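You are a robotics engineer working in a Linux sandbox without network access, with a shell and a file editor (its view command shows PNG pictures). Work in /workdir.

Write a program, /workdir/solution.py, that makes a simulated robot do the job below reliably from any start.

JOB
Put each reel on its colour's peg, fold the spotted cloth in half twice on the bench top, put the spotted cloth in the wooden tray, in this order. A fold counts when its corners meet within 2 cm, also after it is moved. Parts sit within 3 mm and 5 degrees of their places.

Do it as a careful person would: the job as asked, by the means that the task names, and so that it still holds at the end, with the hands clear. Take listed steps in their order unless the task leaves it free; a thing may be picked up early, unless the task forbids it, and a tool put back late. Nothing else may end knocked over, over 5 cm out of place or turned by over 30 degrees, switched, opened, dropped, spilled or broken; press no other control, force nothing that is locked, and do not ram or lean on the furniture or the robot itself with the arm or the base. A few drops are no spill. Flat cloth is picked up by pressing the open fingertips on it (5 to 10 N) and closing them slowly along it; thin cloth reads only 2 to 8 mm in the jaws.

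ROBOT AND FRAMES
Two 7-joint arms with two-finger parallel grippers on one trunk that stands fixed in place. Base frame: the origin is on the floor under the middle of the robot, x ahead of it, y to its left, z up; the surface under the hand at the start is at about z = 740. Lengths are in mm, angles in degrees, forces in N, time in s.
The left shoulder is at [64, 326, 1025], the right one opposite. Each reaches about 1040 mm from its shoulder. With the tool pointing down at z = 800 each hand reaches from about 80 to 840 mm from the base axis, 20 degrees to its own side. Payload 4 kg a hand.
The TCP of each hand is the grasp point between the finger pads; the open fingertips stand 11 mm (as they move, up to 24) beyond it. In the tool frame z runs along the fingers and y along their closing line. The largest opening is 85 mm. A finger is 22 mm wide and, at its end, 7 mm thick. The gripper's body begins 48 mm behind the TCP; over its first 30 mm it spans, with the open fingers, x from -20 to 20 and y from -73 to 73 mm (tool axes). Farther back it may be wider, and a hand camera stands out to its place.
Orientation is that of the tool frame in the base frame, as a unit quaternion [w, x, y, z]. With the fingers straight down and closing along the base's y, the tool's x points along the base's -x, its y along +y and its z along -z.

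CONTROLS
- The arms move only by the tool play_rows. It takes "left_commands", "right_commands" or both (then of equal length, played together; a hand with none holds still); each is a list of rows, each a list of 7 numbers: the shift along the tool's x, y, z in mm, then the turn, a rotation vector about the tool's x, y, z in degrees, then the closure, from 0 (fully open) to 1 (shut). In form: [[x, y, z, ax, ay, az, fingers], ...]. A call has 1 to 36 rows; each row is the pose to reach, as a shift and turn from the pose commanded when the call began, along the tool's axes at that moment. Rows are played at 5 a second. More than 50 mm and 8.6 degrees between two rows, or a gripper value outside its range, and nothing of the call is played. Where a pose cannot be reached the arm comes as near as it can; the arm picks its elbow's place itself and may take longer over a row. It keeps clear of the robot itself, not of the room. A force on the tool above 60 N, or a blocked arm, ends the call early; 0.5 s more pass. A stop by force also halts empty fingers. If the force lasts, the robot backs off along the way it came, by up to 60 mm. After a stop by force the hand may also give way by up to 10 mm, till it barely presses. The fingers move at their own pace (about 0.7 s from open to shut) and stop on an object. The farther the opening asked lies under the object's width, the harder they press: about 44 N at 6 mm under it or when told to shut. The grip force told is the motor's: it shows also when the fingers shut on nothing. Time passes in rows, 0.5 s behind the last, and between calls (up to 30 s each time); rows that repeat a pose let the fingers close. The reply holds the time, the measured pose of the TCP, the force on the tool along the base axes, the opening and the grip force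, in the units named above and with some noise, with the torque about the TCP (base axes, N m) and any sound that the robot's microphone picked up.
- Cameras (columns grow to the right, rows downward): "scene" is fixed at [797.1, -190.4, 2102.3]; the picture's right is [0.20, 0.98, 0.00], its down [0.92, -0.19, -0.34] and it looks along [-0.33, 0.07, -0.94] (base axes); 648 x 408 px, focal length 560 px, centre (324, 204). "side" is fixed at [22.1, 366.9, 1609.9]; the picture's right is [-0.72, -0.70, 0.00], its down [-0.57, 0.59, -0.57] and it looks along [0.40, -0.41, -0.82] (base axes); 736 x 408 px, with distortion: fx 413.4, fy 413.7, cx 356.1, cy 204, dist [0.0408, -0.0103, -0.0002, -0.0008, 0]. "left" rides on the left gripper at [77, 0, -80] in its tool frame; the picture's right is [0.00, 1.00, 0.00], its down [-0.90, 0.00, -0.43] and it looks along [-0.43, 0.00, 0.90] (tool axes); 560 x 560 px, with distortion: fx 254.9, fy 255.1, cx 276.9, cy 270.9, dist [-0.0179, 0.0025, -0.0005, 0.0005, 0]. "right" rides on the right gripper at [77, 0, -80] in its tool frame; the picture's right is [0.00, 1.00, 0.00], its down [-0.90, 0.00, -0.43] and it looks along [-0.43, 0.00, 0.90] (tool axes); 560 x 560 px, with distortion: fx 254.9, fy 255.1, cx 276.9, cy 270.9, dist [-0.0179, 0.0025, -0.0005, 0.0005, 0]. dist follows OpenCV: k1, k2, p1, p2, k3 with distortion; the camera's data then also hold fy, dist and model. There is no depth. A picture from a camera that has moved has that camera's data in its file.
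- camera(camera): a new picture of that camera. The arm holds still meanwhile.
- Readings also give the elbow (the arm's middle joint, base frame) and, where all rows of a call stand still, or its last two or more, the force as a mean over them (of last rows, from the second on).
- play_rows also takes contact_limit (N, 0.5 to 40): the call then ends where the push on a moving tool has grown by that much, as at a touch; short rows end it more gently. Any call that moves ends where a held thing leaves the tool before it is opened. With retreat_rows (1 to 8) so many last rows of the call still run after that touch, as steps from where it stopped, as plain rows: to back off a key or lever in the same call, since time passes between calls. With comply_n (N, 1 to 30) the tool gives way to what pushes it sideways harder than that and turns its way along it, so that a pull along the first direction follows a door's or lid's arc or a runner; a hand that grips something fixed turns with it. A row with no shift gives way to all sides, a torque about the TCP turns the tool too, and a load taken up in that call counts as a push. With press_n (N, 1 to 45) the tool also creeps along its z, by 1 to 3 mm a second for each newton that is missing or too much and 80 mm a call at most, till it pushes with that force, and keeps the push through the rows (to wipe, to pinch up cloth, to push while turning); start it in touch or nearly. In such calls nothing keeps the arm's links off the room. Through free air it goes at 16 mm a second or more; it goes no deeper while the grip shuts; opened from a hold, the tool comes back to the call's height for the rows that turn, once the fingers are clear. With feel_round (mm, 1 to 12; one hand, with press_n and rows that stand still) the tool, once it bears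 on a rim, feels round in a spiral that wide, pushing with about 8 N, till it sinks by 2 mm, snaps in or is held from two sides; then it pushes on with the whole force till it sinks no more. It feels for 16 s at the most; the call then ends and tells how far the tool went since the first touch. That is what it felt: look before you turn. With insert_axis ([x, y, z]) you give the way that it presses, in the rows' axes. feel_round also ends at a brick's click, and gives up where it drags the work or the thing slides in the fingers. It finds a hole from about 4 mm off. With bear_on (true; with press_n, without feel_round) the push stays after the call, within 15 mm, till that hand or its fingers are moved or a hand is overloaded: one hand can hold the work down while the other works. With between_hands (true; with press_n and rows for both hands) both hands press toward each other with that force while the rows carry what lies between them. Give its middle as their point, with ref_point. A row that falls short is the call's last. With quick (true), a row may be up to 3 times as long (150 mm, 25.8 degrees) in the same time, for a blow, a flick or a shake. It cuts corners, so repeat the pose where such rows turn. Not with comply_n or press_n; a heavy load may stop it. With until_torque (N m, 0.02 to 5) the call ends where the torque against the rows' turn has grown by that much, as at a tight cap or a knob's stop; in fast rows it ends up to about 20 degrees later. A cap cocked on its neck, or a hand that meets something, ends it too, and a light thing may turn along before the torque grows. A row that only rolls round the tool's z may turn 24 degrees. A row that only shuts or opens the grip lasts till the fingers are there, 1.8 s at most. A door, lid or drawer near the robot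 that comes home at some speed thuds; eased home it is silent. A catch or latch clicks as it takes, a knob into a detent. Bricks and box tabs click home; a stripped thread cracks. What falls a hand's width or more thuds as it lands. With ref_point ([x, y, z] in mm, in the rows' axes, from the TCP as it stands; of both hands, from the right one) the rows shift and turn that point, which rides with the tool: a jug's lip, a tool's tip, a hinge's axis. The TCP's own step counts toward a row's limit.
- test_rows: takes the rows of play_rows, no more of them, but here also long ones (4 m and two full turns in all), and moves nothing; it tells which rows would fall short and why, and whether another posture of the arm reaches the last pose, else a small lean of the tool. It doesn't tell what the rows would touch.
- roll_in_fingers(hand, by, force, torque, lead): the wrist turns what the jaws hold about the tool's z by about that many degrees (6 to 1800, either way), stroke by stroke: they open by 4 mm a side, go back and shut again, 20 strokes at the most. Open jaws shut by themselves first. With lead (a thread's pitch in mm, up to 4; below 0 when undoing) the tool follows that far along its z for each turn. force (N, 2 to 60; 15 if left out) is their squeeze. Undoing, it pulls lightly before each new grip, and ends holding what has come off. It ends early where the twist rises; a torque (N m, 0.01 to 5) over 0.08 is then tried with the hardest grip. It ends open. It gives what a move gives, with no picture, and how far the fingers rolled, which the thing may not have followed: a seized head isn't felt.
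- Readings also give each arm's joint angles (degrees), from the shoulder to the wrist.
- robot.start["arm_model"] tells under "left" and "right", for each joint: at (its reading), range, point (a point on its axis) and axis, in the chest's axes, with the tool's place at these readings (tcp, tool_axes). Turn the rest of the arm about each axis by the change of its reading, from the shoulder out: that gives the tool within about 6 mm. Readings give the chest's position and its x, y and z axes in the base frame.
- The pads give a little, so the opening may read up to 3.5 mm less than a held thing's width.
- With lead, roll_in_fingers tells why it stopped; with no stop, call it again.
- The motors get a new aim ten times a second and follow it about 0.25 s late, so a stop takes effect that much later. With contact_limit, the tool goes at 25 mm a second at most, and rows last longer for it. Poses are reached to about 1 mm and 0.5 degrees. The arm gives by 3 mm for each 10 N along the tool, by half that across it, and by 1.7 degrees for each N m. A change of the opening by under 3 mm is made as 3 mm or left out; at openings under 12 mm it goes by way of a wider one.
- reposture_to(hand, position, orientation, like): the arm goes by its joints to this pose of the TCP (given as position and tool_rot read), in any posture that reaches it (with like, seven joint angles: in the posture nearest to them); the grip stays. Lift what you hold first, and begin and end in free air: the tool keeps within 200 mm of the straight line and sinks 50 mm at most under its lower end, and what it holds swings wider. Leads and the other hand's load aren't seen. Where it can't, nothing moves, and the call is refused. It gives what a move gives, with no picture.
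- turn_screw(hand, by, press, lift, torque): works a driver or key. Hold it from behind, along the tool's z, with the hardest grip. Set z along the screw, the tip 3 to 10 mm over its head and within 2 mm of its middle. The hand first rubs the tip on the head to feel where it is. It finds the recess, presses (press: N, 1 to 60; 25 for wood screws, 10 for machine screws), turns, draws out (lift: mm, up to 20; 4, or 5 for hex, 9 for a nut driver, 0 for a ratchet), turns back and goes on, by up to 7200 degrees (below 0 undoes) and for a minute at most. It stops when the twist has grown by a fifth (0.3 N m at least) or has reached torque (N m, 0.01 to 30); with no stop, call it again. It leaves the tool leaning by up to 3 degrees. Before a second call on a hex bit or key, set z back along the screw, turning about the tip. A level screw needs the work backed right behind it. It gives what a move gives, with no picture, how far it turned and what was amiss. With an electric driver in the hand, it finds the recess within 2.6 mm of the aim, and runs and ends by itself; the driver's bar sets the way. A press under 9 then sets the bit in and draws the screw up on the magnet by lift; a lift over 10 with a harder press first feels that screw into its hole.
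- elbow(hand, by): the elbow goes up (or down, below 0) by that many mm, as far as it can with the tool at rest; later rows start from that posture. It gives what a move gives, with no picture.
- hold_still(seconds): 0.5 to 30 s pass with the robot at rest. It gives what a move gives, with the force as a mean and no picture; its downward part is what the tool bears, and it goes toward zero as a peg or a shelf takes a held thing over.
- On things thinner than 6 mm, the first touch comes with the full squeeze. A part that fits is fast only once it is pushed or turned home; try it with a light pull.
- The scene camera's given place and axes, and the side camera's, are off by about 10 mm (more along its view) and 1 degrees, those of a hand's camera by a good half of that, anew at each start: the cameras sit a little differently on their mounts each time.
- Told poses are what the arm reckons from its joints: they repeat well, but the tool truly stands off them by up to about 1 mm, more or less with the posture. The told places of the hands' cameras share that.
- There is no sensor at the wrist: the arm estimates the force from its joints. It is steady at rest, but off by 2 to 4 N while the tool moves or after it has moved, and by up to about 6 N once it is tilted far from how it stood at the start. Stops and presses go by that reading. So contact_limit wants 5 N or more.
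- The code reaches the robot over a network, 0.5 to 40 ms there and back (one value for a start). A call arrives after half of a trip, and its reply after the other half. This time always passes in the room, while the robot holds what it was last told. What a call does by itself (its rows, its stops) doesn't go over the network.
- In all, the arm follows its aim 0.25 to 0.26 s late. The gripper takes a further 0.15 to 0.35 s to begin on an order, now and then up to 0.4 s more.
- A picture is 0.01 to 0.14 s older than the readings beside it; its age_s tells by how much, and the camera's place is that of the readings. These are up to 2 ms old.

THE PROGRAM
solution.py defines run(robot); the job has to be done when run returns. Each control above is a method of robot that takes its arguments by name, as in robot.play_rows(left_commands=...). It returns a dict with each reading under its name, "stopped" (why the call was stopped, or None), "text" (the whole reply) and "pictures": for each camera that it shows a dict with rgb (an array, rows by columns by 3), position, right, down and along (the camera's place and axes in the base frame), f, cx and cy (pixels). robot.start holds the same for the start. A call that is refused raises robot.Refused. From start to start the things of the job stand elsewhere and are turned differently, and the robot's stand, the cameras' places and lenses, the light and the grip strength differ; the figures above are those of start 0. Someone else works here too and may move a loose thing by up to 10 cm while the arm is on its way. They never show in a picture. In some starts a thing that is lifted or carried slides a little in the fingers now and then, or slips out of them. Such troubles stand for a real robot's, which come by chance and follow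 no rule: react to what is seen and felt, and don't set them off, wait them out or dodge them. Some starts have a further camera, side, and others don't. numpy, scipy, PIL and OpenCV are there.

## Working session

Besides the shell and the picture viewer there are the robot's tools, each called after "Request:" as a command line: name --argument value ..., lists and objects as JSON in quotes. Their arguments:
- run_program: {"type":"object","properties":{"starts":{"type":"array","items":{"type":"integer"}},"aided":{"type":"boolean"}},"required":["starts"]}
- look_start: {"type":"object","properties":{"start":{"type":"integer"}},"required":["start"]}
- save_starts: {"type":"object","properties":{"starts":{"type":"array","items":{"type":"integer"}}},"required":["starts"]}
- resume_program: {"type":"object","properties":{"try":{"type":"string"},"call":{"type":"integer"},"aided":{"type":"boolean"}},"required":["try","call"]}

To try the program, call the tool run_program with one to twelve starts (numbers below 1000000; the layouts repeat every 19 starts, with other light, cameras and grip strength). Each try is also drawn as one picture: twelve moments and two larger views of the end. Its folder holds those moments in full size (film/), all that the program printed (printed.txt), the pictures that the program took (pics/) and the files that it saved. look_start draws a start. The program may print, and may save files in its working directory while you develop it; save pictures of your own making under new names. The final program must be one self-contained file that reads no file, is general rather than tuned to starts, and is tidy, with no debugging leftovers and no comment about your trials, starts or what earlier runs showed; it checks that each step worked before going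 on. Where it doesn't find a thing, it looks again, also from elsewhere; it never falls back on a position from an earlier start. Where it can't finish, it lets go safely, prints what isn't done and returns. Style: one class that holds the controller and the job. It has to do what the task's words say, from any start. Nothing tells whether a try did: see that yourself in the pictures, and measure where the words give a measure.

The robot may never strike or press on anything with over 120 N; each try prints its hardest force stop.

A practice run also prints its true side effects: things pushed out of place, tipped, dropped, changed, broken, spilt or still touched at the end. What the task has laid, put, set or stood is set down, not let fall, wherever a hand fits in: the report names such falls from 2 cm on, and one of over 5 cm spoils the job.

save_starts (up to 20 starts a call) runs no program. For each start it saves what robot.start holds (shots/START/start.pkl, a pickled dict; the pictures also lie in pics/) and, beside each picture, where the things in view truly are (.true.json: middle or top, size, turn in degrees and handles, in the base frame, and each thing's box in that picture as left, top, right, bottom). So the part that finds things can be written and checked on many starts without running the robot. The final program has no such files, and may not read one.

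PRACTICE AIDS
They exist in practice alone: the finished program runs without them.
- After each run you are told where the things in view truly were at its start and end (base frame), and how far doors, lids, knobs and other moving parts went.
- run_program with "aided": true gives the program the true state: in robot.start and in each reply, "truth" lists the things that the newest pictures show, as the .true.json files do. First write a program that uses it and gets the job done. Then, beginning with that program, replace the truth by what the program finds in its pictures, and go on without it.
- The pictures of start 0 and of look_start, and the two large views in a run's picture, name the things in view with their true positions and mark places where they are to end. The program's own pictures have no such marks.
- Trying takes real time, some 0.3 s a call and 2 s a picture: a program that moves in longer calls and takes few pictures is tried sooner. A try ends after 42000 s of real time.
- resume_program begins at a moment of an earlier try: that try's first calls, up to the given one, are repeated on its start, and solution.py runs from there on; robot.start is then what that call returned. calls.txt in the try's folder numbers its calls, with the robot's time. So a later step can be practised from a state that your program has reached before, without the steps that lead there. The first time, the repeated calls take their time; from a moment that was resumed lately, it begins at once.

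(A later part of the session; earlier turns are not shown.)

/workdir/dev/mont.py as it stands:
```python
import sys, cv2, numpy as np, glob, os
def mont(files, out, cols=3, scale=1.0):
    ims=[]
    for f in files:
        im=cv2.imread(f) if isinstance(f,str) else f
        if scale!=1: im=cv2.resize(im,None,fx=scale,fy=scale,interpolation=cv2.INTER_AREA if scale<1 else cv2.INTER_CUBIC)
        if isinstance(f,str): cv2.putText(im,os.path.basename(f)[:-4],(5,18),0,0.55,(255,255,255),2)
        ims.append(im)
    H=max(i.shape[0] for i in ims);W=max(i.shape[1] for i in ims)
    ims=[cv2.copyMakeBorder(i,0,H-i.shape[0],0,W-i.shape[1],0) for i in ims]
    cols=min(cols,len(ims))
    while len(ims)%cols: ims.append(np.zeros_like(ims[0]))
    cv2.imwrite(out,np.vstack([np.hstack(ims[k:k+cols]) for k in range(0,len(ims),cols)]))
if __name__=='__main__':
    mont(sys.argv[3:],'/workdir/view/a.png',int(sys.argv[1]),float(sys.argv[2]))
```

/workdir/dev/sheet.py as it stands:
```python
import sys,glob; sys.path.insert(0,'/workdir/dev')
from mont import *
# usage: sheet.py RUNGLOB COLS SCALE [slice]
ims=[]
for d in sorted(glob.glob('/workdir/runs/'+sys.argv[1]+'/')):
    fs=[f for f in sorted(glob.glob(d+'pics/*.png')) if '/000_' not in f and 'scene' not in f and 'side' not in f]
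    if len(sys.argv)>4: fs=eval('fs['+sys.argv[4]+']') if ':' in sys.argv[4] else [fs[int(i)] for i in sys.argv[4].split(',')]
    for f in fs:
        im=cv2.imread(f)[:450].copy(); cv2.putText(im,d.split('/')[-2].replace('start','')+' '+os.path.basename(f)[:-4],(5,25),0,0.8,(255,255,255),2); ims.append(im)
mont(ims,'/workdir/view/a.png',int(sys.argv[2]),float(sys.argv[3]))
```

Request:
run_program --starts '[0,2,7,8,14,15,16,18,22,28]' --aided true

```text
start 0: the program ran to its end; ended at 60 s after 45 calls; force stops 0; side effects: none; picture: runs/024_start0/film.png
truly, at the start (base frame, mm): red waxed thread reel middle [431.0, 271.0, 769.0], turned -25.0 degrees; yellow waxed thread reel middle [553.0, 245.0, 769.0], turned -90.0 degrees; blue waxed thread reel middle [354.0, 322.0, 754.0], turned 174.0 degrees; green waxed thread reel middle [299.0, 238.0, 769.0], turned -101.0 degrees; black waxed thread reel middle [426.0, 216.0, 769.0], turned -104.0 degrees; spotted cloth middle [501.0, -94.0, 741.0], its own corners [[370.0, 112.0, 741.0], [327.0, -248.0, 741.0], [624.0, -292.0, 741.0], [667.0, 68.0, 742.0]], 100% lying open; bench top top [635.0, -155.0, 740.0], turned -90.0 degrees; sewing tray top [391.0, -423.0, 745.0], turned -95.0 degrees; reel board middle [435.0, 200.0, 747.0], turned -90.0 degrees; reel stand middle [435.0, 160.0, 771.0], turned -90.0 degrees; wooden tray middle [391.0, -423.0, 752.0], turned -95.0 degrees
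truly, at the end (base frame, mm): red waxed thread reel middle [431.0, 271.0, 769.0], turned -25.0 degrees; yellow waxed thread reel middle [553.0, 245.0, 769.0], turned -90.0 degrees; blue waxed thread reel middle [354.0, 322.0, 754.0], turned 174.0 degrees; green waxed thread reel middle [299.0, 238.0, 769.0], turned -101.0 degrees; black waxed thread reel middle [426.0, 216.0, 769.0], turned -104.0 degrees; spotted cloth middle [501.0, -94.0, 741.0], its own corners [[370.0, 112.0, 741.0], [327.0, -248.0, 741.0], [624.0, -292.0, 741.0], [667.0, 68.0, 742.0]], 100% lying open; bench top top [635.0, -155.0, 740.0], turned -90.0 degrees; sewing tray top [391.0, -423.0, 745.0], turned -95.0 degrees; reel board middle [435.0, 200.0, 747.0], turned -90.0 degrees; reel stand middle [435.0, 160.0, 771.0], turned -90.0 degrees; wooden tray middle [391.0, -423.0, 752.0], turned -95.0 degrees; teal t-shirt middle [629.0, -646.0, 772.0], its own corners (two of the hem, then the upper outer ends) [[541.0, -654.0, 742.0], [614.0, -641.0, 741.0], [674.0, -744.0, 741.0], [570.0, -570.0, 741.0]], the middle of its top edge [716.0, -669.0, 742.0], 21% lying open

start 2: the program ran to its end; ended at 54 s after 45 calls; force stops 0; side effects: none; picture: runs/024_start2/film.png
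truly, at the start (base frame, mm): red waxed thread reel middle [485.0, 145.0, 769.0], turned -90.0 degrees; yellow waxed thread reel middle [603.0, 145.0, 769.0], turned -90.0 degrees; blue waxed thread reel middle [363.0, 168.0, 769.0], turned 83.0 degrees; green waxed thread reel middle [375.0, 111.0, 769.0], turned -101.0 degrees; black waxed thread reel middle [437.0, 156.0, 769.0], turned -53.0 degrees; spotted cloth middle [536.0, -180.0, 741.0], its own corners [[422.0, 33.0, 756.0], [350.0, -319.0, 741.0], [641.0, -385.0, 741.0], [714.0, -32.0, 742.0]], 100% lying open; bench top top [685.0, -255.0, 740.0], turned -90.0 degrees; sewing tray top [494.0, -509.0, 745.0], turned -94.0 degrees; reel stand middle [485.0, 60.0, 771.0], turned -90.0 degrees; reel board middle [485.0, 100.0, 747.0], turned -90.0 degrees; wooden tray middle [494.0, -509.0, 752.0], turned -94.0 degrees
truly, at the end (base frame, mm): red waxed thread reel middle [543.0, 125.0, 769.0], turned -89.0 degrees; yellow waxed thread reel middle [603.0, 145.0, 769.0], turned -90.0 degrees; blue waxed thread reel middle [363.0, 168.0, 769.0], turned 83.0 degrees; green waxed thread reel middle [375.0, 111.0, 769.0], turned -101.0 degrees; black waxed thread reel middle [437.0, 156.0, 769.0], turned -53.0 degrees; spotted cloth middle [536.0, -180.0, 741.0], its own corners [[422.0, 33.0, 756.0], [350.0, -319.0, 741.0], [641.0, -385.0, 741.0], [714.0, -32.0, 742.0]], 100% lying open; bench top top [685.0, -255.0, 740.0], turned -90.0 degrees; sewing tray top [494.0, -509.0, 745.0], turned -94.0 degrees; reel board middle [485.0, 100.0, 747.0], turned -90.0 degrees; reel stand middle [485.0, 60.0, 771.0], turned -90.0 degrees; wooden tray middle [494.0, -509.0, 752.0], turned -94.0 degrees; teal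 t-shirt middle [679.0, -746.0, 772.0], its own corners (two of the hem, then the upper outer ends) [[591.0, -754.0, 742.0], [664.0, -741.0, 741.0], [724.0, -844.0, 741.0], [620.0, -670.0, 741.0]], the middle of its top edge [766.0, -769.0, 742.0], 21% lying open

start 7: the program ran to its end; ended at 55 s after 45 calls; force stops 0; side effects: none; picture: runs/024_start7/film.png
truly, at the start (base frame, mm): red waxed thread reel middle [440.0, 265.0, 754.0], turned -6.0 degrees; yellow waxed thread reel middle [528.0, 189.0, 769.0], turned -165.0 degrees; blue waxed thread reel middle [279.0, 239.0, 760.0], turned 156.0 degrees; green waxed thread reel middle [380.0, 263.0, 754.0], turned 176.0 degrees; black waxed thread reel middle [426.0, 162.0, 769.0], turned 82.0 degrees; spotted cloth middle [489.0, -204.0, 744.0], its own corners [[398.0, 21.0, 741.0], [292.0, -326.0, 742.0], [571.0, -411.0, 746.0], [681.0, -77.0, 742.0]], 100% lying open; bench top top [635.0, -205.0, 740.0], turned -90.0 degrees; sewing tray top [470.0, -455.0, 745.0], turned -87.0 degrees; reel board middle [435.0, 150.0, 747.0], turned -90.0 degrees; reel stand middle [435.0, 110.0, 771.0], turned -90.0 degrees; wooden tray middle [470.0, -455.0, 752.0], turned -87.0 degrees
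truly, at the end (base frame, mm): red waxed thread reel middle [440.0, 265.0, 754.0], turned -6.0 degrees; yellow waxed thread reel middle [528.0, 189.0, 769.0], turned -165.0 degrees; blue waxed thread reel middle [279.0, 239.0, 760.0], turned 156.0 degrees; green waxed thread reel middle [380.0, 263.0, 754.0], turned 176.0 degrees; black waxed thread reel middle [426.0, 162.0, 769.0], turned 82.0 degrees; spotted cloth middle [489.0, -204.0, 744.0], its own corners [[398.0, 21.0, 741.0], [292.0, -326.0, 742.0], [571.0, -411.0, 746.0], [681.0, -77.0, 742.0]], 100% lying open; bench top top [635.0, -205.0, 740.0], turned -90.0 degrees; sewing tray top [470.0, -455.0, 745.0], turned -87.0 degrees; reel board middle [435.0, 150.0, 747.0], turned -90.0 degrees; reel stand middle [435.0, 110.0, 771.0], turned -90.0 degrees; wooden tray middle [470.0, -455.0, 752.0], turned -87.0 degrees; teal t-shirt middle [629.0, -696.0, 772.0], its own corners (two of the hem, then the upper outer ends) [[542.0, -703.0, 742.0], [614.0, -691.0, 741.0], [674.0, -794.0, 741.0], [570.0, -620.0, 741.0]], the middle of its top edge [716.0, -719.0, 742.0], 21% lying open

start 8: the program ran to its end; ended at 56 s after 45 calls; force stops 0; side effects: none; picture: runs/024_start8/film.png
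truly, at the start (base frame, mm): red waxed thread reel middle [442.0, 280.0, 769.0], turned 138.0 degrees; yellow waxed thread reel middle [602.0, 228.0, 754.0], turned -92.0 degrees; blue waxed thread reel middle [255.0, 270.0, 754.0], turned 96.0 degrees; green waxed thread reel middle [343.0, 266.0, 769.0], turned -67.0 degrees; black waxed thread reel middle [520.0, 238.0, 769.0], turned -38.0 degrees; spotted cloth middle [524.0, -117.0, 741.0], its own corners [[456.0, 114.0, 748.0], [314.0, -217.0, 742.0], [590.0, -321.0, 772.0], [728.0, -9.0, 742.0]], 100% lying open; bench top top [635.0, -155.0, 740.0], turned -90.0 degrees; sewing tray top [436.0, -404.0, 745.0], turned -102.0 degrees; reel board middle [435.0, 200.0, 747.0], turned -90.0 degrees; reel stand middle [435.0, 160.0, 771.0], turned -90.0 degrees; wooden tray middle [436.0, -404.0, 752.0], turned -102.0 degrees
truly, at the end (base frame, mm): red waxed thread reel middle [442.0, 280.0, 769.0], turned 138.0 degrees; yellow waxed thread reel middle [602.0, 228.0, 754.0], turned -92.0 degrees; blue waxed thread reel middle [255.0, 270.0, 754.0], turned 96.0 degrees; green waxed thread reel middle [343.0, 266.0, 769.0], turned -67.0 degrees; black waxed thread reel middle [520.0, 238.0, 769.0], turned -38.0 degrees; spotted cloth middle [524.0, -117.0, 741.0], its own corners [[456.0, 114.0, 748.0], [314.0, -217.0, 742.0], [590.0, -321.0, 772.0], [728.0, -9.0, 742.0]], 100% lying open; bench top top [635.0, -155.0, 740.0], turned -90.0 degrees; sewing tray top [436.0, -404.0, 745.0], turned -102.0 degrees; reel board middle [435.0, 200.0, 747.0], turned -90.0 degrees; reel stand middle [435.0, 160.0, 771.0], turned -90.0 degrees; wooden tray middle [436.0, -404.0, 752.0], turned -102.0 degrees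; teal t-shirt middle [629.0, -646.0, 772.0], its own corners (two of the hem, then the upper outer ends) [[541.0, -654.0, 742.0], [614.0, -641.0, 741.0], [674.0, -744.0, 741.0], [570.0, -570.0, 741.0]], the middle of its top edge [716.0, -669.0, 742.0], 21% lying open

start 14: the program ran to its end; ended at 55 s after 45 calls; force stops 0; side effects: none; picture: runs/024_start14/film.png
truly, at the start (base frame, mm): red waxed thread reel middle [488.0, 164.0, 769.0], turned 33.0 degrees; yellow waxed thread reel middle [603.0, 145.0, 769.0], turned -90.0 degrees; blue waxed thread reel middle [302.0, 131.0, 755.0], turned -88.0 degrees; green waxed thread reel middle [426.0, 145.0, 769.0], turned -90.0 degrees; black waxed thread reel middle [544.0, 145.0, 769.0], turned -90.0 degrees; spotted cloth middle [497.0, -232.0, 742.0], its own corners [[409.0, -6.0, 741.0], [297.0, -350.0, 741.0], [575.0, -438.0, 752.0], [691.0, -107.0, 742.0]], 100% lying open; bench top top [685.0, -255.0, 740.0], turned -90.0 degrees; sewing tray top [494.0, -515.0, 745.0], turned -84.0 degrees; reel board middle [485.0, 100.0, 747.0], turned -90.0 degrees; reel stand middle [485.0, 60.0, 771.0], turned -90.0 degrees
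truly, at the end (base frame, mm): red waxed thread reel middle [488.0, 164.0, 769.0], turned 33.0 degrees; yellow waxed thread reel middle [603.0, 145.0, 769.0], turned -90.0 degrees; blue waxed thread reel middle [302.0, 131.0, 755.0], turned -88.0 degrees; green waxed thread reel middle [485.0, 114.0, 769.0], turned -92.0 degrees; black waxed thread reel middle [544.0, 145.0, 769.0], turned -90.0 degrees; spotted cloth middle [497.0, -232.0, 742.0], its own corners [[409.0, -6.0, 741.0], [297.0, -350.0, 741.0], [575.0, -438.0, 752.0], [691.0, -107.0, 742.0]], 100% lying open; bench top top [685.0, -255.0, 740.0], turned -90.0 degrees; sewing tray top [494.0, -515.0, 745.0], turned -84.0 degrees; reel board middle [485.0, 100.0, 747.0], turned -90.0 degrees; reel stand middle [485.0, 60.0, 771.0], turned -90.0 degrees; wooden tray middle [494.0, -515.0, 752.0], turned -84.0 degrees; teal t-shirt middle [679.0, -746.0, 772.0], its own corners (two of the hem, then the upper outer ends) [[592.0, -753.0, 742.0], [664.0, -741.0, 741.0], [724.0, -844.0, 741.0], [620.0, -670.0, 741.0]], the middle of its top edge [766.0, -769.0, 742.0], 21% lying open

start 15: the program ran to its end; ended at 55 s after 45 calls; force stops 0; side effects: none; picture: runs/024_start15/film.png
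truly, at the start (base frame, mm): red waxed thread reel middle [535.0, 245.0, 769.0], turned -90.0 degrees; yellow waxed thread reel middle [579.0, 317.0, 755.0], turned -11.0 degrees; blue waxed thread reel middle [427.0, 211.0, 769.0], turned -176.0 degrees; green waxed thread reel middle [480.0, 211.0, 769.0], turned 164.0 degrees; black waxed thread reel middle [666.0, 222.0, 769.0], turned -171.0 degrees; spotted cloth middle [588.0, -108.0, 741.0], its own corners [[496.0, 115.0, 751.0], [390.0, -228.0, 741.0], [673.0, -325.0, 741.0], [779.0, 21.0, 742.0]], 100% lying open; bench top top [735.0, -155.0, 740.0], turned -90.0 degrees; sewing tray top [511.0, -425.0, 745.0], turned -93.0 degrees; reel stand middle [535.0, 160.0, 771.0], turned -90.0 degrees; reel board middle [535.0, 200.0, 747.0], turned -90.0 degrees; wooden tray middle [511.0, -425.0, 752.0], turned -93.0 degrees
truly, at the end (base frame, mm): red waxed thread reel middle [535.0, 245.0, 769.0], turned -90.0 degrees; yellow waxed thread reel middle [579.0, 317.0, 755.0], turned -11.0 degrees; blue waxed thread reel middle [427.0, 211.0, 769.0], turned -176.0 degrees; green waxed thread reel middle [480.0, 211.0, 769.0], turned 164.0 degrees; black waxed thread reel middle [666.0, 222.0, 769.0], turned -171.0 degrees; spotted cloth middle [588.0, -108.0, 741.0], its own corners [[496.0, 115.0, 751.0], [390.0, -228.0, 741.0], [673.0, -325.0, 741.0], [779.0, 21.0, 742.0]], 100% lying open; bench top top [735.0, -155.0, 740.0], turned -90.0 degrees; sewing tray top [511.0, -425.0, 745.0], turned -93.0 degrees; reel board middle [535.0, 200.0, 747.0], turned -90.0 degrees; reel stand middle [535.0, 160.0, 771.0], turned -90.0 degrees; wooden tray middle [511.0, -425.0, 752.0], turned -93.0 degrees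; teal t-shirt middle [729.0, -646.0, 772.0], its own corners (two of the hem, then the upper outer ends) [[641.0, -654.0, 742.0], [714.0, -641.0, 741.0], [774.0, -744.0, 741.0], [670.0, -570.0, 741.0]], the middle of its top edge [816.0, -669.0, 742.0], 21% lying open

start 16: the program ran to its end; ended at 55 s after 45 calls; force stops 0; side effects: none; picture: runs/024_start16/film.png
truly, at the start (base frame, mm): red waxed thread reel middle [348.0, 177.0, 769.0], turned -172.0 degrees; yellow waxed thread reel middle [552.0, 195.0, 769.0], turned -90.0 degrees; blue waxed thread reel middle [261.0, 112.0, 754.0], turned -81.0 degrees; green waxed thread reel middle [359.0, 271.0, 754.0], turned -21.0 degrees; black waxed thread reel middle [427.0, 198.0, 769.0], turned 152.0 degrees; spotted cloth middle [478.0, -113.0, 741.0], its own corners [[398.0, 112.0, 750.0], [274.0, -221.0, 741.0], [552.0, -334.0, 741.0], [675.0, 7.0, 742.0]], 100% lying open; bench top top [635.0, -205.0, 740.0], turned -90.0 degrees; sewing tray top [408.0, -497.0, 745.0], turned -89.0 degrees; reel board middle [435.0, 150.0, 747.0], turned -90.0 degrees; reel stand middle [435.0, 105.0, 775.0], turned -90.0 degrees
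truly, at the end (base frame, mm): red waxed thread reel middle [348.0, 177.0, 769.0], turned -172.0 degrees; yellow waxed thread reel middle [552.0, 195.0, 769.0], turned -90.0 degrees; blue waxed thread reel middle [261.0, 112.0, 754.0], turned -81.0 degrees; green waxed thread reel middle [359.0, 271.0, 754.0], turned -21.0 degrees; black waxed thread reel middle [427.0, 198.0, 769.0], turned 152.0 degrees; spotted cloth middle [478.0, -113.0, 741.0], its own corners [[398.0, 112.0, 750.0], [274.0, -221.0, 741.0], [552.0, -334.0, 741.0], [675.0, 7.0, 742.0]], 100% lying open; bench top top [635.0, -205.0, 740.0], turned -90.0 degrees; sewing tray top [408.0, -497.0, 745.0], turned -89.0 degrees; reel board middle [435.0, 150.0, 747.0], turned -90.0 degrees; reel stand middle [435.0, 105.0, 775.0], turned -90.0 degrees; wooden tray middle [408.0, -497.0, 752.0], turned -89.0 degrees; teal t-shirt middle [629.0, -696.0, 772.0], its own corners (two of the hem, then the upper outer ends) [[542.0, -703.0, 742.0], [614.0, -691.0, 741.0], [674.0, -794.0, 741.0], [570.0, -620.0, 741.0]], the middle of its top edge [716.0, -719.0, 742.0], 21% lying open

start 18: the program ran to its end; ended at 56 s after 45 calls; force stops 0; side effects: none; picture: runs/024_start18/film.png
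truly, at the start (base frame, mm): red waxed thread reel middle [535.0, 95.0, 769.0], turned -90.0 degrees; yellow waxed thread reel middle [538.0, 173.0, 754.0], turned -1.0 degrees; blue waxed thread reel middle [379.0, 146.0, 760.0], turned 69.0 degrees; green waxed thread reel middle [647.0, 77.0, 769.0], turned -173.0 degrees; black waxed thread reel middle [459.0, 117.0, 769.0], turned -6.0 degrees; spotted cloth middle [526.0, -290.0, 742.0], its own corners [[465.0, -55.0, 741.0], [313.0, -384.0, 740.0], [586.0, -471.0, 795.0], [733.0, -188.0, 742.0]], 100% lying open; bench top top [735.0, -305.0, 740.0], turned -90.0 degrees; sewing tray top [497.0, -576.0, 745.0], turned -95.0 degrees; reel stand middle [535.0, 10.0, 771.0], turned -90.0 degrees; reel board middle [535.0, 50.0, 747.0], turned -90.0 degrees; wooden tray middle [497.0, -576.0, 752.0], turned -95.0 degrees
truly, at the end (base frame, mm): red waxed thread reel middle [535.0, 95.0, 769.0], turned -90.0 degrees; yellow waxed thread reel middle [538.0, 173.0, 754.0], turned -1.0 degrees; blue waxed thread reel middle [379.0, 146.0, 760.0], turned 69.0 degrees; green waxed thread reel middle [647.0, 77.0, 769.0], turned -173.0 degrees; black waxed thread reel middle [459.0, 117.0, 769.0], turned -6.0 degrees; spotted cloth middle [526.0, -290.0, 742.0], its own corners [[465.0, -55.0, 741.0], [313.0, -384.0, 740.0], [586.0, -471.0, 795.0], [733.0, -188.0, 742.0]], 100% lying open; bench top top [735.0, -305.0, 740.0], turned -90.0 degrees; sewing tray top [497.0, -576.0, 745.0], turned -95.0 degrees; reel board middle [535.0, 50.0, 747.0], turned -90.0 degrees; reel stand middle [535.0, 10.0, 771.0], turned -90.0 degrees; wooden tray middle [497.0, -576.0, 752.0], turned -95.0 degrees; teal t-shirt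 middle [729.0, -796.0, 772.0], its own corners (two of the hem, then the upper outer ends) [[642.0, -803.0, 742.0], [714.0, -791.0, 741.0], [775.0, -894.0, 741.0], [670.0, -720.0, 741.0]], the middle of its top edge [816.0, -819.0, 742.0], 21% lying open

start 22: the program ran to its end; ended at 56 s after 45 calls; force stops 0; side effects: none; picture: runs/024_start22/film.png
truly, at the start (base frame, mm): red waxed thread reel middle [385.0, 145.0, 769.0], turned -90.0 degrees; yellow waxed thread reel middle [543.0, 57.0, 760.0], turned -76.0 degrees; blue waxed thread reel middle [217.0, 138.0, 754.0], turned -93.0 degrees; green waxed thread reel middle [313.0, 200.0, 760.0], turned -44.0 degrees; black waxed thread reel middle [444.0, 145.0, 769.0], turned -90.0 degrees; spotted cloth middle [462.0, -204.0, 741.0], its own corners [[321.0, -5.0, 741.0], [295.0, -366.0, 741.0], [594.0, -396.0, 741.0], [620.0, -35.0, 742.0]], 100% lying open; bench top top [585.0, -255.0, 740.0], turned -90.0 degrees; sewing tray top [384.0, -513.0, 745.0], turned -85.0 degrees; reel board middle [385.0, 100.0, 747.0], turned -90.0 degrees; reel stand middle [385.0, 60.0, 771.0], turned -90.0 degrees; wooden tray middle [384.0, -513.0, 752.0], turned -85.0 degrees
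truly, at the end (base frame, mm): red waxed thread reel middle [385.0, 145.0, 769.0], turned -90.0 degrees; yellow waxed thread reel middle [543.0, 57.0, 760.0], turned -76.0 degrees; blue waxed thread reel middle [217.0, 138.0, 754.0], turned -93.0 degrees; green waxed thread reel middle [313.0, 200.0, 760.0], turned -44.0 degrees; black waxed thread reel middle [444.0, 145.0, 769.0], turned -90.0 degrees; spotted cloth middle [462.0, -204.0, 741.0], its own corners [[321.0, -5.0, 741.0], [295.0, -366.0, 741.0], [594.0, -396.0, 741.0], [620.0, -35.0, 742.0]], 100% lying open; bench top top [585.0, -255.0, 740.0], turned -90.0 degrees; sewing tray top [384.0, -513.0, 745.0], turned -85.0 degrees; reel stand middle [385.0, 60.0, 771.0], turned -90.0 degrees; reel board middle [385.0, 100.0, 747.0], turned -90.0 degrees; wooden tray middle [384.0, -513.0, 752.0], turned -85.0 degrees; teal t-shirt middle [579.0, -746.0, 772.0], its own corners (two of the hem, then the upper outer ends) [[492.0, -753.0, 742.0], [564.0, -741.0, 741.0], [624.0, -844.0, 741.0], [520.0, -670.0, 741.0]], the middle of its top edge [666.0, -769.0, 742.0], 21% lying open

start 28: the program ran to its end; ended at 56 s after 45 calls; force stops 0; side effects: none; picture: runs/024_start28/film.png
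truly, at the start (base frame, mm): red waxed thread reel middle [490.0, 263.0, 769.0], turned 51.0 degrees; yellow waxed thread reel middle [606.0, 226.0, 769.0], turned -14.0 degrees; blue waxed thread reel middle [352.0, 268.0, 769.0], turned 127.0 degrees; green waxed thread reel middle [426.0, 245.0, 769.0], turned -90.0 degrees; black waxed thread reel middle [544.0, 245.0, 769.0], turned -90.0 degrees; spotted cloth middle [543.0, -102.0, 742.0], its own corners [[418.0, 106.0, 741.0], [366.0, -253.0, 741.0], [648.0, -301.0, 753.0], [713.0, 54.0, 742.0]], 100% lying open; bench top top [685.0, -155.0, 740.0], turned -90.0 degrees; sewing tray top [520.0, -401.0, 745.0], turned -80.0 degrees; reel board middle [485.0, 200.0, 747.0], turned -90.0 degrees; reel stand middle [485.0, 160.0, 771.0], turned -90.0 degrees; wooden tray middle [520.0, -401.0, 752.0], turned -80.0 degrees
truly, at the end (base frame, mm): red waxed thread reel middle [490.0, 263.0, 769.0], turned 51.0 degrees; yellow waxed thread reel middle [606.0, 226.0, 769.0], turned -14.0 degrees; blue waxed thread reel middle [352.0, 268.0, 769.0], turned 127.0 degrees; green waxed thread reel middle [426.0, 245.0, 769.0], turned -90.0 degrees; black waxed thread reel middle [544.0, 245.0, 769.0], turned -90.0 degrees; spotted cloth middle [543.0, -102.0, 742.0], its own corners [[418.0, 106.0, 741.0], [366.0, -253.0, 741.0], [648.0, -301.0, 753.0], [713.0, 54.0, 742.0]], 100% lying open; bench top top [685.0, -155.0, 740.0], turned -90.0 degrees; sewing tray top [520.0, -401.0, 745.0], turned -80.0 degrees; reel board middle [485.0, 200.0, 747.0], turned -90.0 degrees; reel stand middle [485.0, 160.0, 771.0], turned -90.0 degrees; wooden tray middle [520.0, -401.0, 752.0], turned -80.0 degrees; teal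 t-shirt middle [679.0, -646.0, 772.0], its own corners (two of the hem, then the upper outer ends) [[592.0, -653.0, 742.0], [664.0, -641.0, 741.0], [724.0, -744.0, 741.0], [620.0, -570.0, 741.0]], the middle of its top edge [766.0, -669.0, 742.0], 21% lying open
```

```bash
cd /workdir; python3 dev/sheet.py '024*' 5 0.6 2:3
```

```text
(no output)
```

View /workdir/view/a.png

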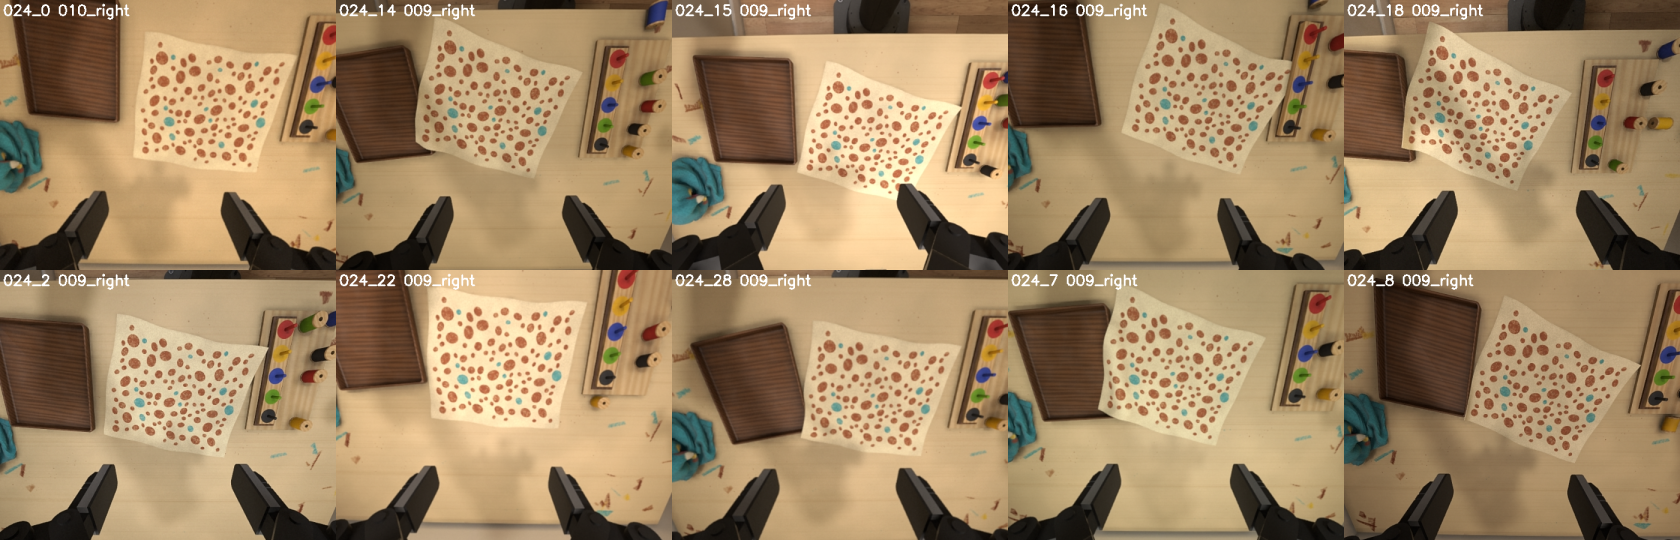

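```bash
cd /workdir && ls && ls src dev runs | head -120 && cat src/a_head.py src/b_motion.py
```

```text
dev
pics
runs
shots
solution.py
src
start0
view
dev:
base.py
e1.py
e10.py
e11.py
e12.py
e2.py
e3.py
e4.py
e5.py
e6.py
e7.py
e8.py
e9.py
kin.py
last.py
mont.py
multi.py
ov.py
ov2.py
reach.py
sheet.py
top.py
x_data.py
zoom.py

runs:
002_start10
004_start0
005_start0
006_start0
007_start0
008_start0
009_start0
010_start0
011_start0
012_start0
013_start0
014_start0
015_start0
016_start0
017_start0
018_start0
019_start0
020_start0
021_start0
022_start0
023_start1
023_start10
023_start4
024_start0
024_start14
024_start15
024_start16
024_start18
024_start2
024_start22
024_start28
024_start7
024_start8

src:
a_head.py
b_motion.py
"""Put the reels on their pegs, fold the spotted cloth twice and lay it in the tray."""
import cv2
import numpy as np
from scipy import ndimage
from scipy.optimize import least_squares
from scipy.spatial import cKDTree
from scipy.spatial.transform import Rotation

X, Y, Z = np.eye(3)
HANDS = ("left", "right")
FULL_OPENING = 85.0
FINGER_REACH = ([0, 20, 30, 40, 50, 60, 70, 85], [24, 23.6, 23, 22.1, 20.7, 18.9, 16.4, 11])
WRIST_BEHIND_TCP = 310.0
CAMERA_IN_TOOL = np.array([77.0, 0.0, -80.0])
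EASY_POSTURE = [-10, 25, -35, 85, 15, 75, 140]
BENCH_Z = 740.0


def attitude(yaw=0.0, pitch=0.0, roll=0.0):
    """Tool axes. All zero: fingers down, closing along y; pitch leans the fingers away from the camera."""
    turn = Rotation.from_euler("ZYX", [yaw, -pitch, roll], degrees=True)
    return turn.as_matrix() @ np.diag([-1.0, 1.0, -1.0])


def heading(degrees):
    return np.array([np.cos(np.radians(degrees)), np.sin(np.radians(degrees)), 0.0])


def bearing(vector):
    return np.degrees(np.arctan2(vector[1], vector[0]))


def unit(vector):
    return vector / np.linalg.norm(vector, axis=-1, keepdims=True)


def wrap(angle, period=360.0):
    return (angle + period / 2) % period - period / 2


def pose(point, yaw=0.0, pitch=0.0, roll=0.0, opening=FULL_OPENING):
    """A hand's pose: TCP, attitude and opening in one vector, so that poses can be interpolated."""
    return np.array([*point, yaw, pitch, roll, opening], float)


def tip_pose(point, yaw=0.0, pitch=0.0, roll=0.0, opening=FULL_OPENING):
    """The pose that puts the middle between the fingertips at a point."""
    along = attitude(yaw, pitch, roll)[:, 2]
    return pose(point - along * np.interp(opening, *FINGER_REACH), yaw, pitch, roll, opening)


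def moved(start, shift=(0, 0, 0), opening=None):
    return np.array([*(start[:3] + shift), *start[3:6], start[6] if opening is None else opening])


class Job:
    """Controller and job."""

    class Trouble(Exception):
        """A step could not be done."""

    def __init__(self, robot):
        self.robot = robot
        self.state = robot.start
        chest = np.array(robot.start["chest position"])
        axes = np.array(robot.start["chest axes"])
        self.shoulder = {h: chest + np.array(robot.start["arm_model"][h]["point"][1]) @ axes for h in HANDS}
        self.aim = {h: pose(self.state[h + "_position"]) for h in HANDS}
        self.mount = {h: np.zeros(6) for h in HANDS}

    # ------------------------------------------------------------------ moving

    def measured(self, hand):
        w, x, y, z = self.state[hand + "_tool_rot"]
        return np.array(self.state[hand + "_position"]), Rotation.from_quat([x, y, z, w]).as_matrix()

    def here(self, hand):
        """The measured pose, with the yaw on the same turn as the last aim and the opening last asked."""
        point, axes = self.measured(hand)
        yaw, pitch, roll = Rotation.from_matrix(axes @ attitude()).as_euler("ZYX", degrees=True)
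        last = self.aim[hand]
        return pose(point, last[3] + wrap(yaw - last[3]), -pitch, roll, last[6])

    def width(self, hand):
        return self.state[hand + "_width"]

    def rows(self, hand, poses):
        point, axes = self.measured(hand)
        return [[*map(float, (p[:3] - point) @ axes),
                 *map(float, Rotation.from_matrix(axes.T @ attitude(*p[3:6])).as_rotvec(degrees=True)),
                 float(np.clip(1 - p[6] / FULL_OPENING, 0, 1))] for p in poses]

    def sample(self, paths, step, turn, least):
        """Cut the hands' waypoints into rows that keep in step with each other."""
        knots = np.stack([[self.here(h), *np.atleast_2d(path)] for h, path in paths.items()], axis=1)
        rows = []
        for a, b in zip(knots, knots[1:]):
            count = max(np.linalg.norm((b - a)[:, :3], axis=1).max() / step,
                        np.linalg.norm((b - a)[:, 3:6], axis=1).max() / turn, least)
            rows.extend(np.linspace(a, b, int(np.ceil(count)) + 1)[1:])
        return np.array(rows)

    def play(self, paths, step=40.0, turn=7.0, least=1, settle=0, **options):
        """Follow waypoints. Gives the reason of an early end, or None."""
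        rows = self.sample(paths, step, turn, least)
        rows = np.concatenate([rows, rows[-1:].repeat(settle, axis=0)])
        while len(rows):
            turned = np.abs(rows[:, :, 3] - [self.here(h)[3] for h in paths]).max(axis=1)
            count = min(36, np.argmax(turned > 160) or len(rows))
            batch, rows = rows[:count], rows[count:]
            commands = {h + "_commands": self.rows(h, batch[:, i]) for i, h in enumerate(paths)}
            self.state = self.robot.play_rows(**commands, **options)
            for i, hand in enumerate(paths):
                self.aim[hand] = batch[-1, i]
            if self.state["stopped"]:
                return self.state["stopped"]
            if "out of reach" in self.state["text"]:
                return "out of reach"
        return None

    def go(self, paths, **options):
        """Follow waypoints through free space; raise if the hands don't get there."""
        stop = self.play(paths, **options)
        for _ in range(2):
            if stop and "left the tool" in stop:
                stop = self.play({h: np.atleast_2d(p)[-1] for h, p in paths.items()}, **options)
        if stop:
            raise self.Trouble(f"a move ended early ({stop})")

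    def can_reach(self, paths):
        rows = self.sample(paths, 150.0, 45.0, 1)
        if len(rows) > 36:
            rows = rows[np.linspace(0, len(rows) - 1, 36).round().astype(int)]
        reply = self.robot.test_rows(**{h + "_commands": self.rows(h, rows[:, i]) for i, h in enumerate(paths)})
        return "fall short" not in reply["text"], reply["text"]

    def stretch(self, hand, target):
        """The vector from the shoulder to the wrist at a pose."""
        return target[:3] - attitude(*target[3:6])[:, 2] * WRIST_BEHIND_TCP - self.shoulder[hand]

    def within_reach(self, hand, target):
        """The pose, shifted level so that the arm is neither stretched nor cramped."""
        arm = self.stretch(hand, target)
        level = np.linalg.norm(arm[:2])
        limit = np.sqrt(max(690.0 ** 2 - arm[2] ** 2, 0))
        return moved(target, np.append(arm[:2], 0) * (np.clip(level, 290, limit) / level - 1))

    def reposture(self, hand, target):
        x, y, z, w = map(float, Rotation.from_matrix(attitude(*target[3:6])).as_quat())
        self.state = self.robot.reposture_to(hand=hand, position=[float(v) for v in target[:3]],
                                             orientation=[w, x, y, z], like=EASY_POSTURE)
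        self.aim[hand] = moved(target, opening=self.aim[hand][6])

    def camera_over(self, hand, point, height, yaw=0.0, pitch=-7.0):
        """A reachable pose with the hand's camera about that high over a point of the bench."""
        place = np.array([point[0], point[1], BENCH_Z + height]) - attitude(yaw, pitch) @ CAMERA_IN_TOOL
        return self.within_reach(hand, pose(place, yaw, pitch))
```

```bash
cd /workdir && cat dev/x_data.py && cat dev/top.py dev/sheet.py dev/last.py dev/zoom.py dev/multi.py
```

```text
import pickle
np.set_printoptions(precision=1, suppress=True, linewidth=160)
def run(robot):
    s = Job(robot); log = []; T = {}
    def pic(h, tag):
        r = robot.camera(camera=h); r['tag'] = tag; r['state'] = {k: v for k, v in s.state.items() if k not in ('pictures', 'text', 'truth')}; log.append(r)
        T.update({t['name']: t for t in r['truth']})
    def go(h, p, tag=None):
        stop = s.play({h: p}, settle=1)
        if stop: print('STOP', tag, [l[:200] for l in s.state['text'].split('\n') if 'row' in l])
        if tag: pic(h, tag)
    T.update({t['name']: t for t in robot.start['truth']})
    s.reposture('left', s.camera_over('left', (400, 200), 420)); go('left', s.aim['left'], 'survey')
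    s.reposture('right', s.camera_over('right', (420, -470), 420)); go('right', s.aim['right'], 'survey')
    go('right', s.camera_over('right', (500, -200), 420), 'survey')
    c = np.array(T['spotted cloth']['centre'])
    for yaw, pitch, h in ((-60, 12, 270), (-120, -28, 300), (-180, -7, 260)):
        go('right', s.camera_over('right', c + heading(yaw) * -np.tan(np.radians(pitch + 7)) * h, h, yaw, pitch), 'cal')
    go('right', s.camera_over('right', T['wooden tray']['centre'], 300, 0), 'tray')
    for yaw, pitch, h in ((0, -7, 330), (60, 12, 270), (120, -28, 300), (180, -7, 260)):
        go('left', s.camera_over('left', c + heading(yaw) * -np.tan(np.radians(pitch + 7)) * h, h, yaw, pitch), 'cal')
    b = np.array(T['reel stand']['centre'])
    go('left', s.camera_over('left', b + [200, 80, 0], 260, 180), 'reels')
    go('left', s.camera_over('left', b + [0, 40, 0], 260, 90), 'reels')
    go('left', s.camera_over('left', b + [-140, 80, 0], 260, 0), 'reels')
    for d in (-50, 70):
        go('left', s.within_reach('left', pose(b + [d, 0, 80])), 'pegs')
    for n, t in sorted(T.items(), key=lambda a: a[1].get('centre', [0])[0]):
        if 'thread reel' in n:
            p = s.within_reach('left', pose(np.array(t['centre']) + Z * 60)); go('left', [moved(s.here('left'), Z * 10), p], n)
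    for r in log: r['pictures'] = {k: {a: (cv2.imencode('.png', b)[1] if a == 'rgb' else b) for a, b in v.items()} for k, v in r['pictures'].items()}
    pickle.dump((log, T), open('log.pkl', 'wb'))
import json, numpy as np, cv2
def load(f):
    d=json.load(open(f[:-4]+'.json')); d['rgb']=cv2.imread(f)[:,:,::-1]; return d
def proj(c,P):
    R=np.array([c['right'],c['down'],c['along']],float); q=(P-np.array(c['position']))@R.T
    x,y=q[...,0]/q[...,2],q[...,1]/q[...,2]
    k=c.get('dist') or [0]*5; r=x*x+y*y; g=1+k[0]*r+k[1]*r*r
    return np.stack([c['cx']+c['f']*(x*g+2*k[2]*x*y+k[3]*(r+2*x*x)), c['cy']+c.get('fy',c['f'])*(y*g+k[2]*(r+2*y*y)+2*k[3]*x*y)],-1)
def top(c,x0,x1,y0,y1,z=742,s=2,grid=50):
    X,Y=np.meshgrid(np.arange(x0,x1,1/s),np.arange(y0,y1,1/s),indexing='ij')
    uv=proj(c,np.stack([X,Y,np.full_like(X,z)],-1)).astype(np.float32)
    im=cv2.remap(np.ascontiguousarray(c['rgb'][:,:,::-1]),uv[...,0],uv[...,1],cv2.INTER_CUBIC)
    if grid:
        for x in range(int(np.ceil(x0/grid)*grid),int(x1),grid):
            cv2.putText(im,str(x),(2,int((x-x0)*s)+4),0,0.4,(255,0,0),1)
            for y in range(int(np.ceil(y0/grid)*grid),int(y1),grid): cv2.circle(im,(int((y-y0)*s),int((x-x0)*s)),2,(255,0,0),-1)
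        for y in range(int(np.ceil(y0/grid)*grid),int(y1),grid): cv2.putText(im,str(y),(int((y-y0)*s)-14,10),0,0.4,(255,0,0),1)
    return im
import sys,glob; sys.path.insert(0,'/workdir/dev')
from mont import *
# usage: sheet.py RUNGLOB COLS SCALE [slice]
ims=[]
for d in sorted(glob.glob('/workdir/runs/'+sys.argv[1]+'/')):
    fs=[f for f in sorted(glob.glob(d+'pics/*.png')) if '/000_' not in f and 'scene' not in f and 'side' not in f]
    if len(sys.argv)>4: fs=eval('fs['+sys.argv[4]+']') if ':' in sys.argv[4] else [fs[int(i)] for i in sys.argv[4].split(',')]
    for f in fs:
        im=cv2.imread(f)[:450].copy(); cv2.putText(im,d.split('/')[-2].replace('start','')+' '+os.path.basename(f)[:-4],(5,25),0,0.8,(255,255,255),2); ims.append(im)
mont(ims,'/workdir/view/a.png',int(sys.argv[2]),float(sys.argv[3]))
import sys,glob; sys.path.insert(0,'/workdir/dev')
from mont import *
d=sorted(glob.glob('/workdir/runs/*/'))[-1] if len(sys.argv)<4 else glob.glob(f'/workdir/runs/{sys.argv[3]}*/')[0]
fs=[f for f in sorted(glob.glob(d+'pics/*.png')) if '/000_' not in f and 'scene' not in f]
if len(sys.argv)>4: fs=eval('fs['+sys.argv[4]+']')
ims=[]
for f in fs:
    im=cv2.imread(f)
    if im.shape[0]!=560:
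        im=cv2.resize(im[40:360,180:500],(560,560),interpolation=cv2.INTER_CUBIC)
    im=im[:480].copy(); cv2.putText(im,os.path.basename(f)[:-4],(5,25),0,0.8,(255,255,255),2); ims.append(im)
mont(ims,'/workdir/view/a.png',int(sys.argv[1]),float(sys.argv[2])); print(d,len(fs))
import sys,glob; sys.path.insert(0,'/workdir/dev')
from mont import *
d=sorted(glob.glob('/workdir/runs/*/'))[-1]
fs=[f for f in sorted(glob.glob(d+'pics/*.png')) if '/000_' not in f and 'scene' not in f and 'side' not in f]
ims=[]
for f in fs:
    im=cv2.imread(f)[220:460,140:420]; im=cv2.resize(im,None,fx=1.4,fy=1.4,interpolation=cv2.INTER_CUBIC); cv2.putText(im,os.path.basename(f)[:-4],(5,20),0,0.6,(255,255,255),2); ims.append(im)
mont(ims,'/workdir/view/a.png',5,0.8)
import sys,glob; sys.path.insert(0,'/workdir/dev')
from mont import *
n,cols,sc=int(sys.argv[1]),int(sys.argv[2]),float(sys.argv[3]); ims=[]
for d in sorted(glob.glob('/workdir/runs/*/'))[-n:]:
    fs=[f for f in sorted(glob.glob(d+'pics/*.png')) if '/000_' not in f and 'scene' not in f]
    if len(sys.argv)>4: fs=eval('fs['+sys.argv[4]+']')
    for f in fs:
        im=cv2.imread(f)
        if im.shape[0]!=560: im=cv2.resize(im[40:300,300:560],(560,560),interpolation=cv2.INTER_CUBIC)
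        im=im[:440].copy(); cv2.putText(im,d.split('/')[-2][:3]+' '+os.path.basename(f)[:-4],(5,25),0,0.8,(255,255,255),2); ims.append(im)
mont(ims,'/workdir/view/a.png',cols,sc)
```

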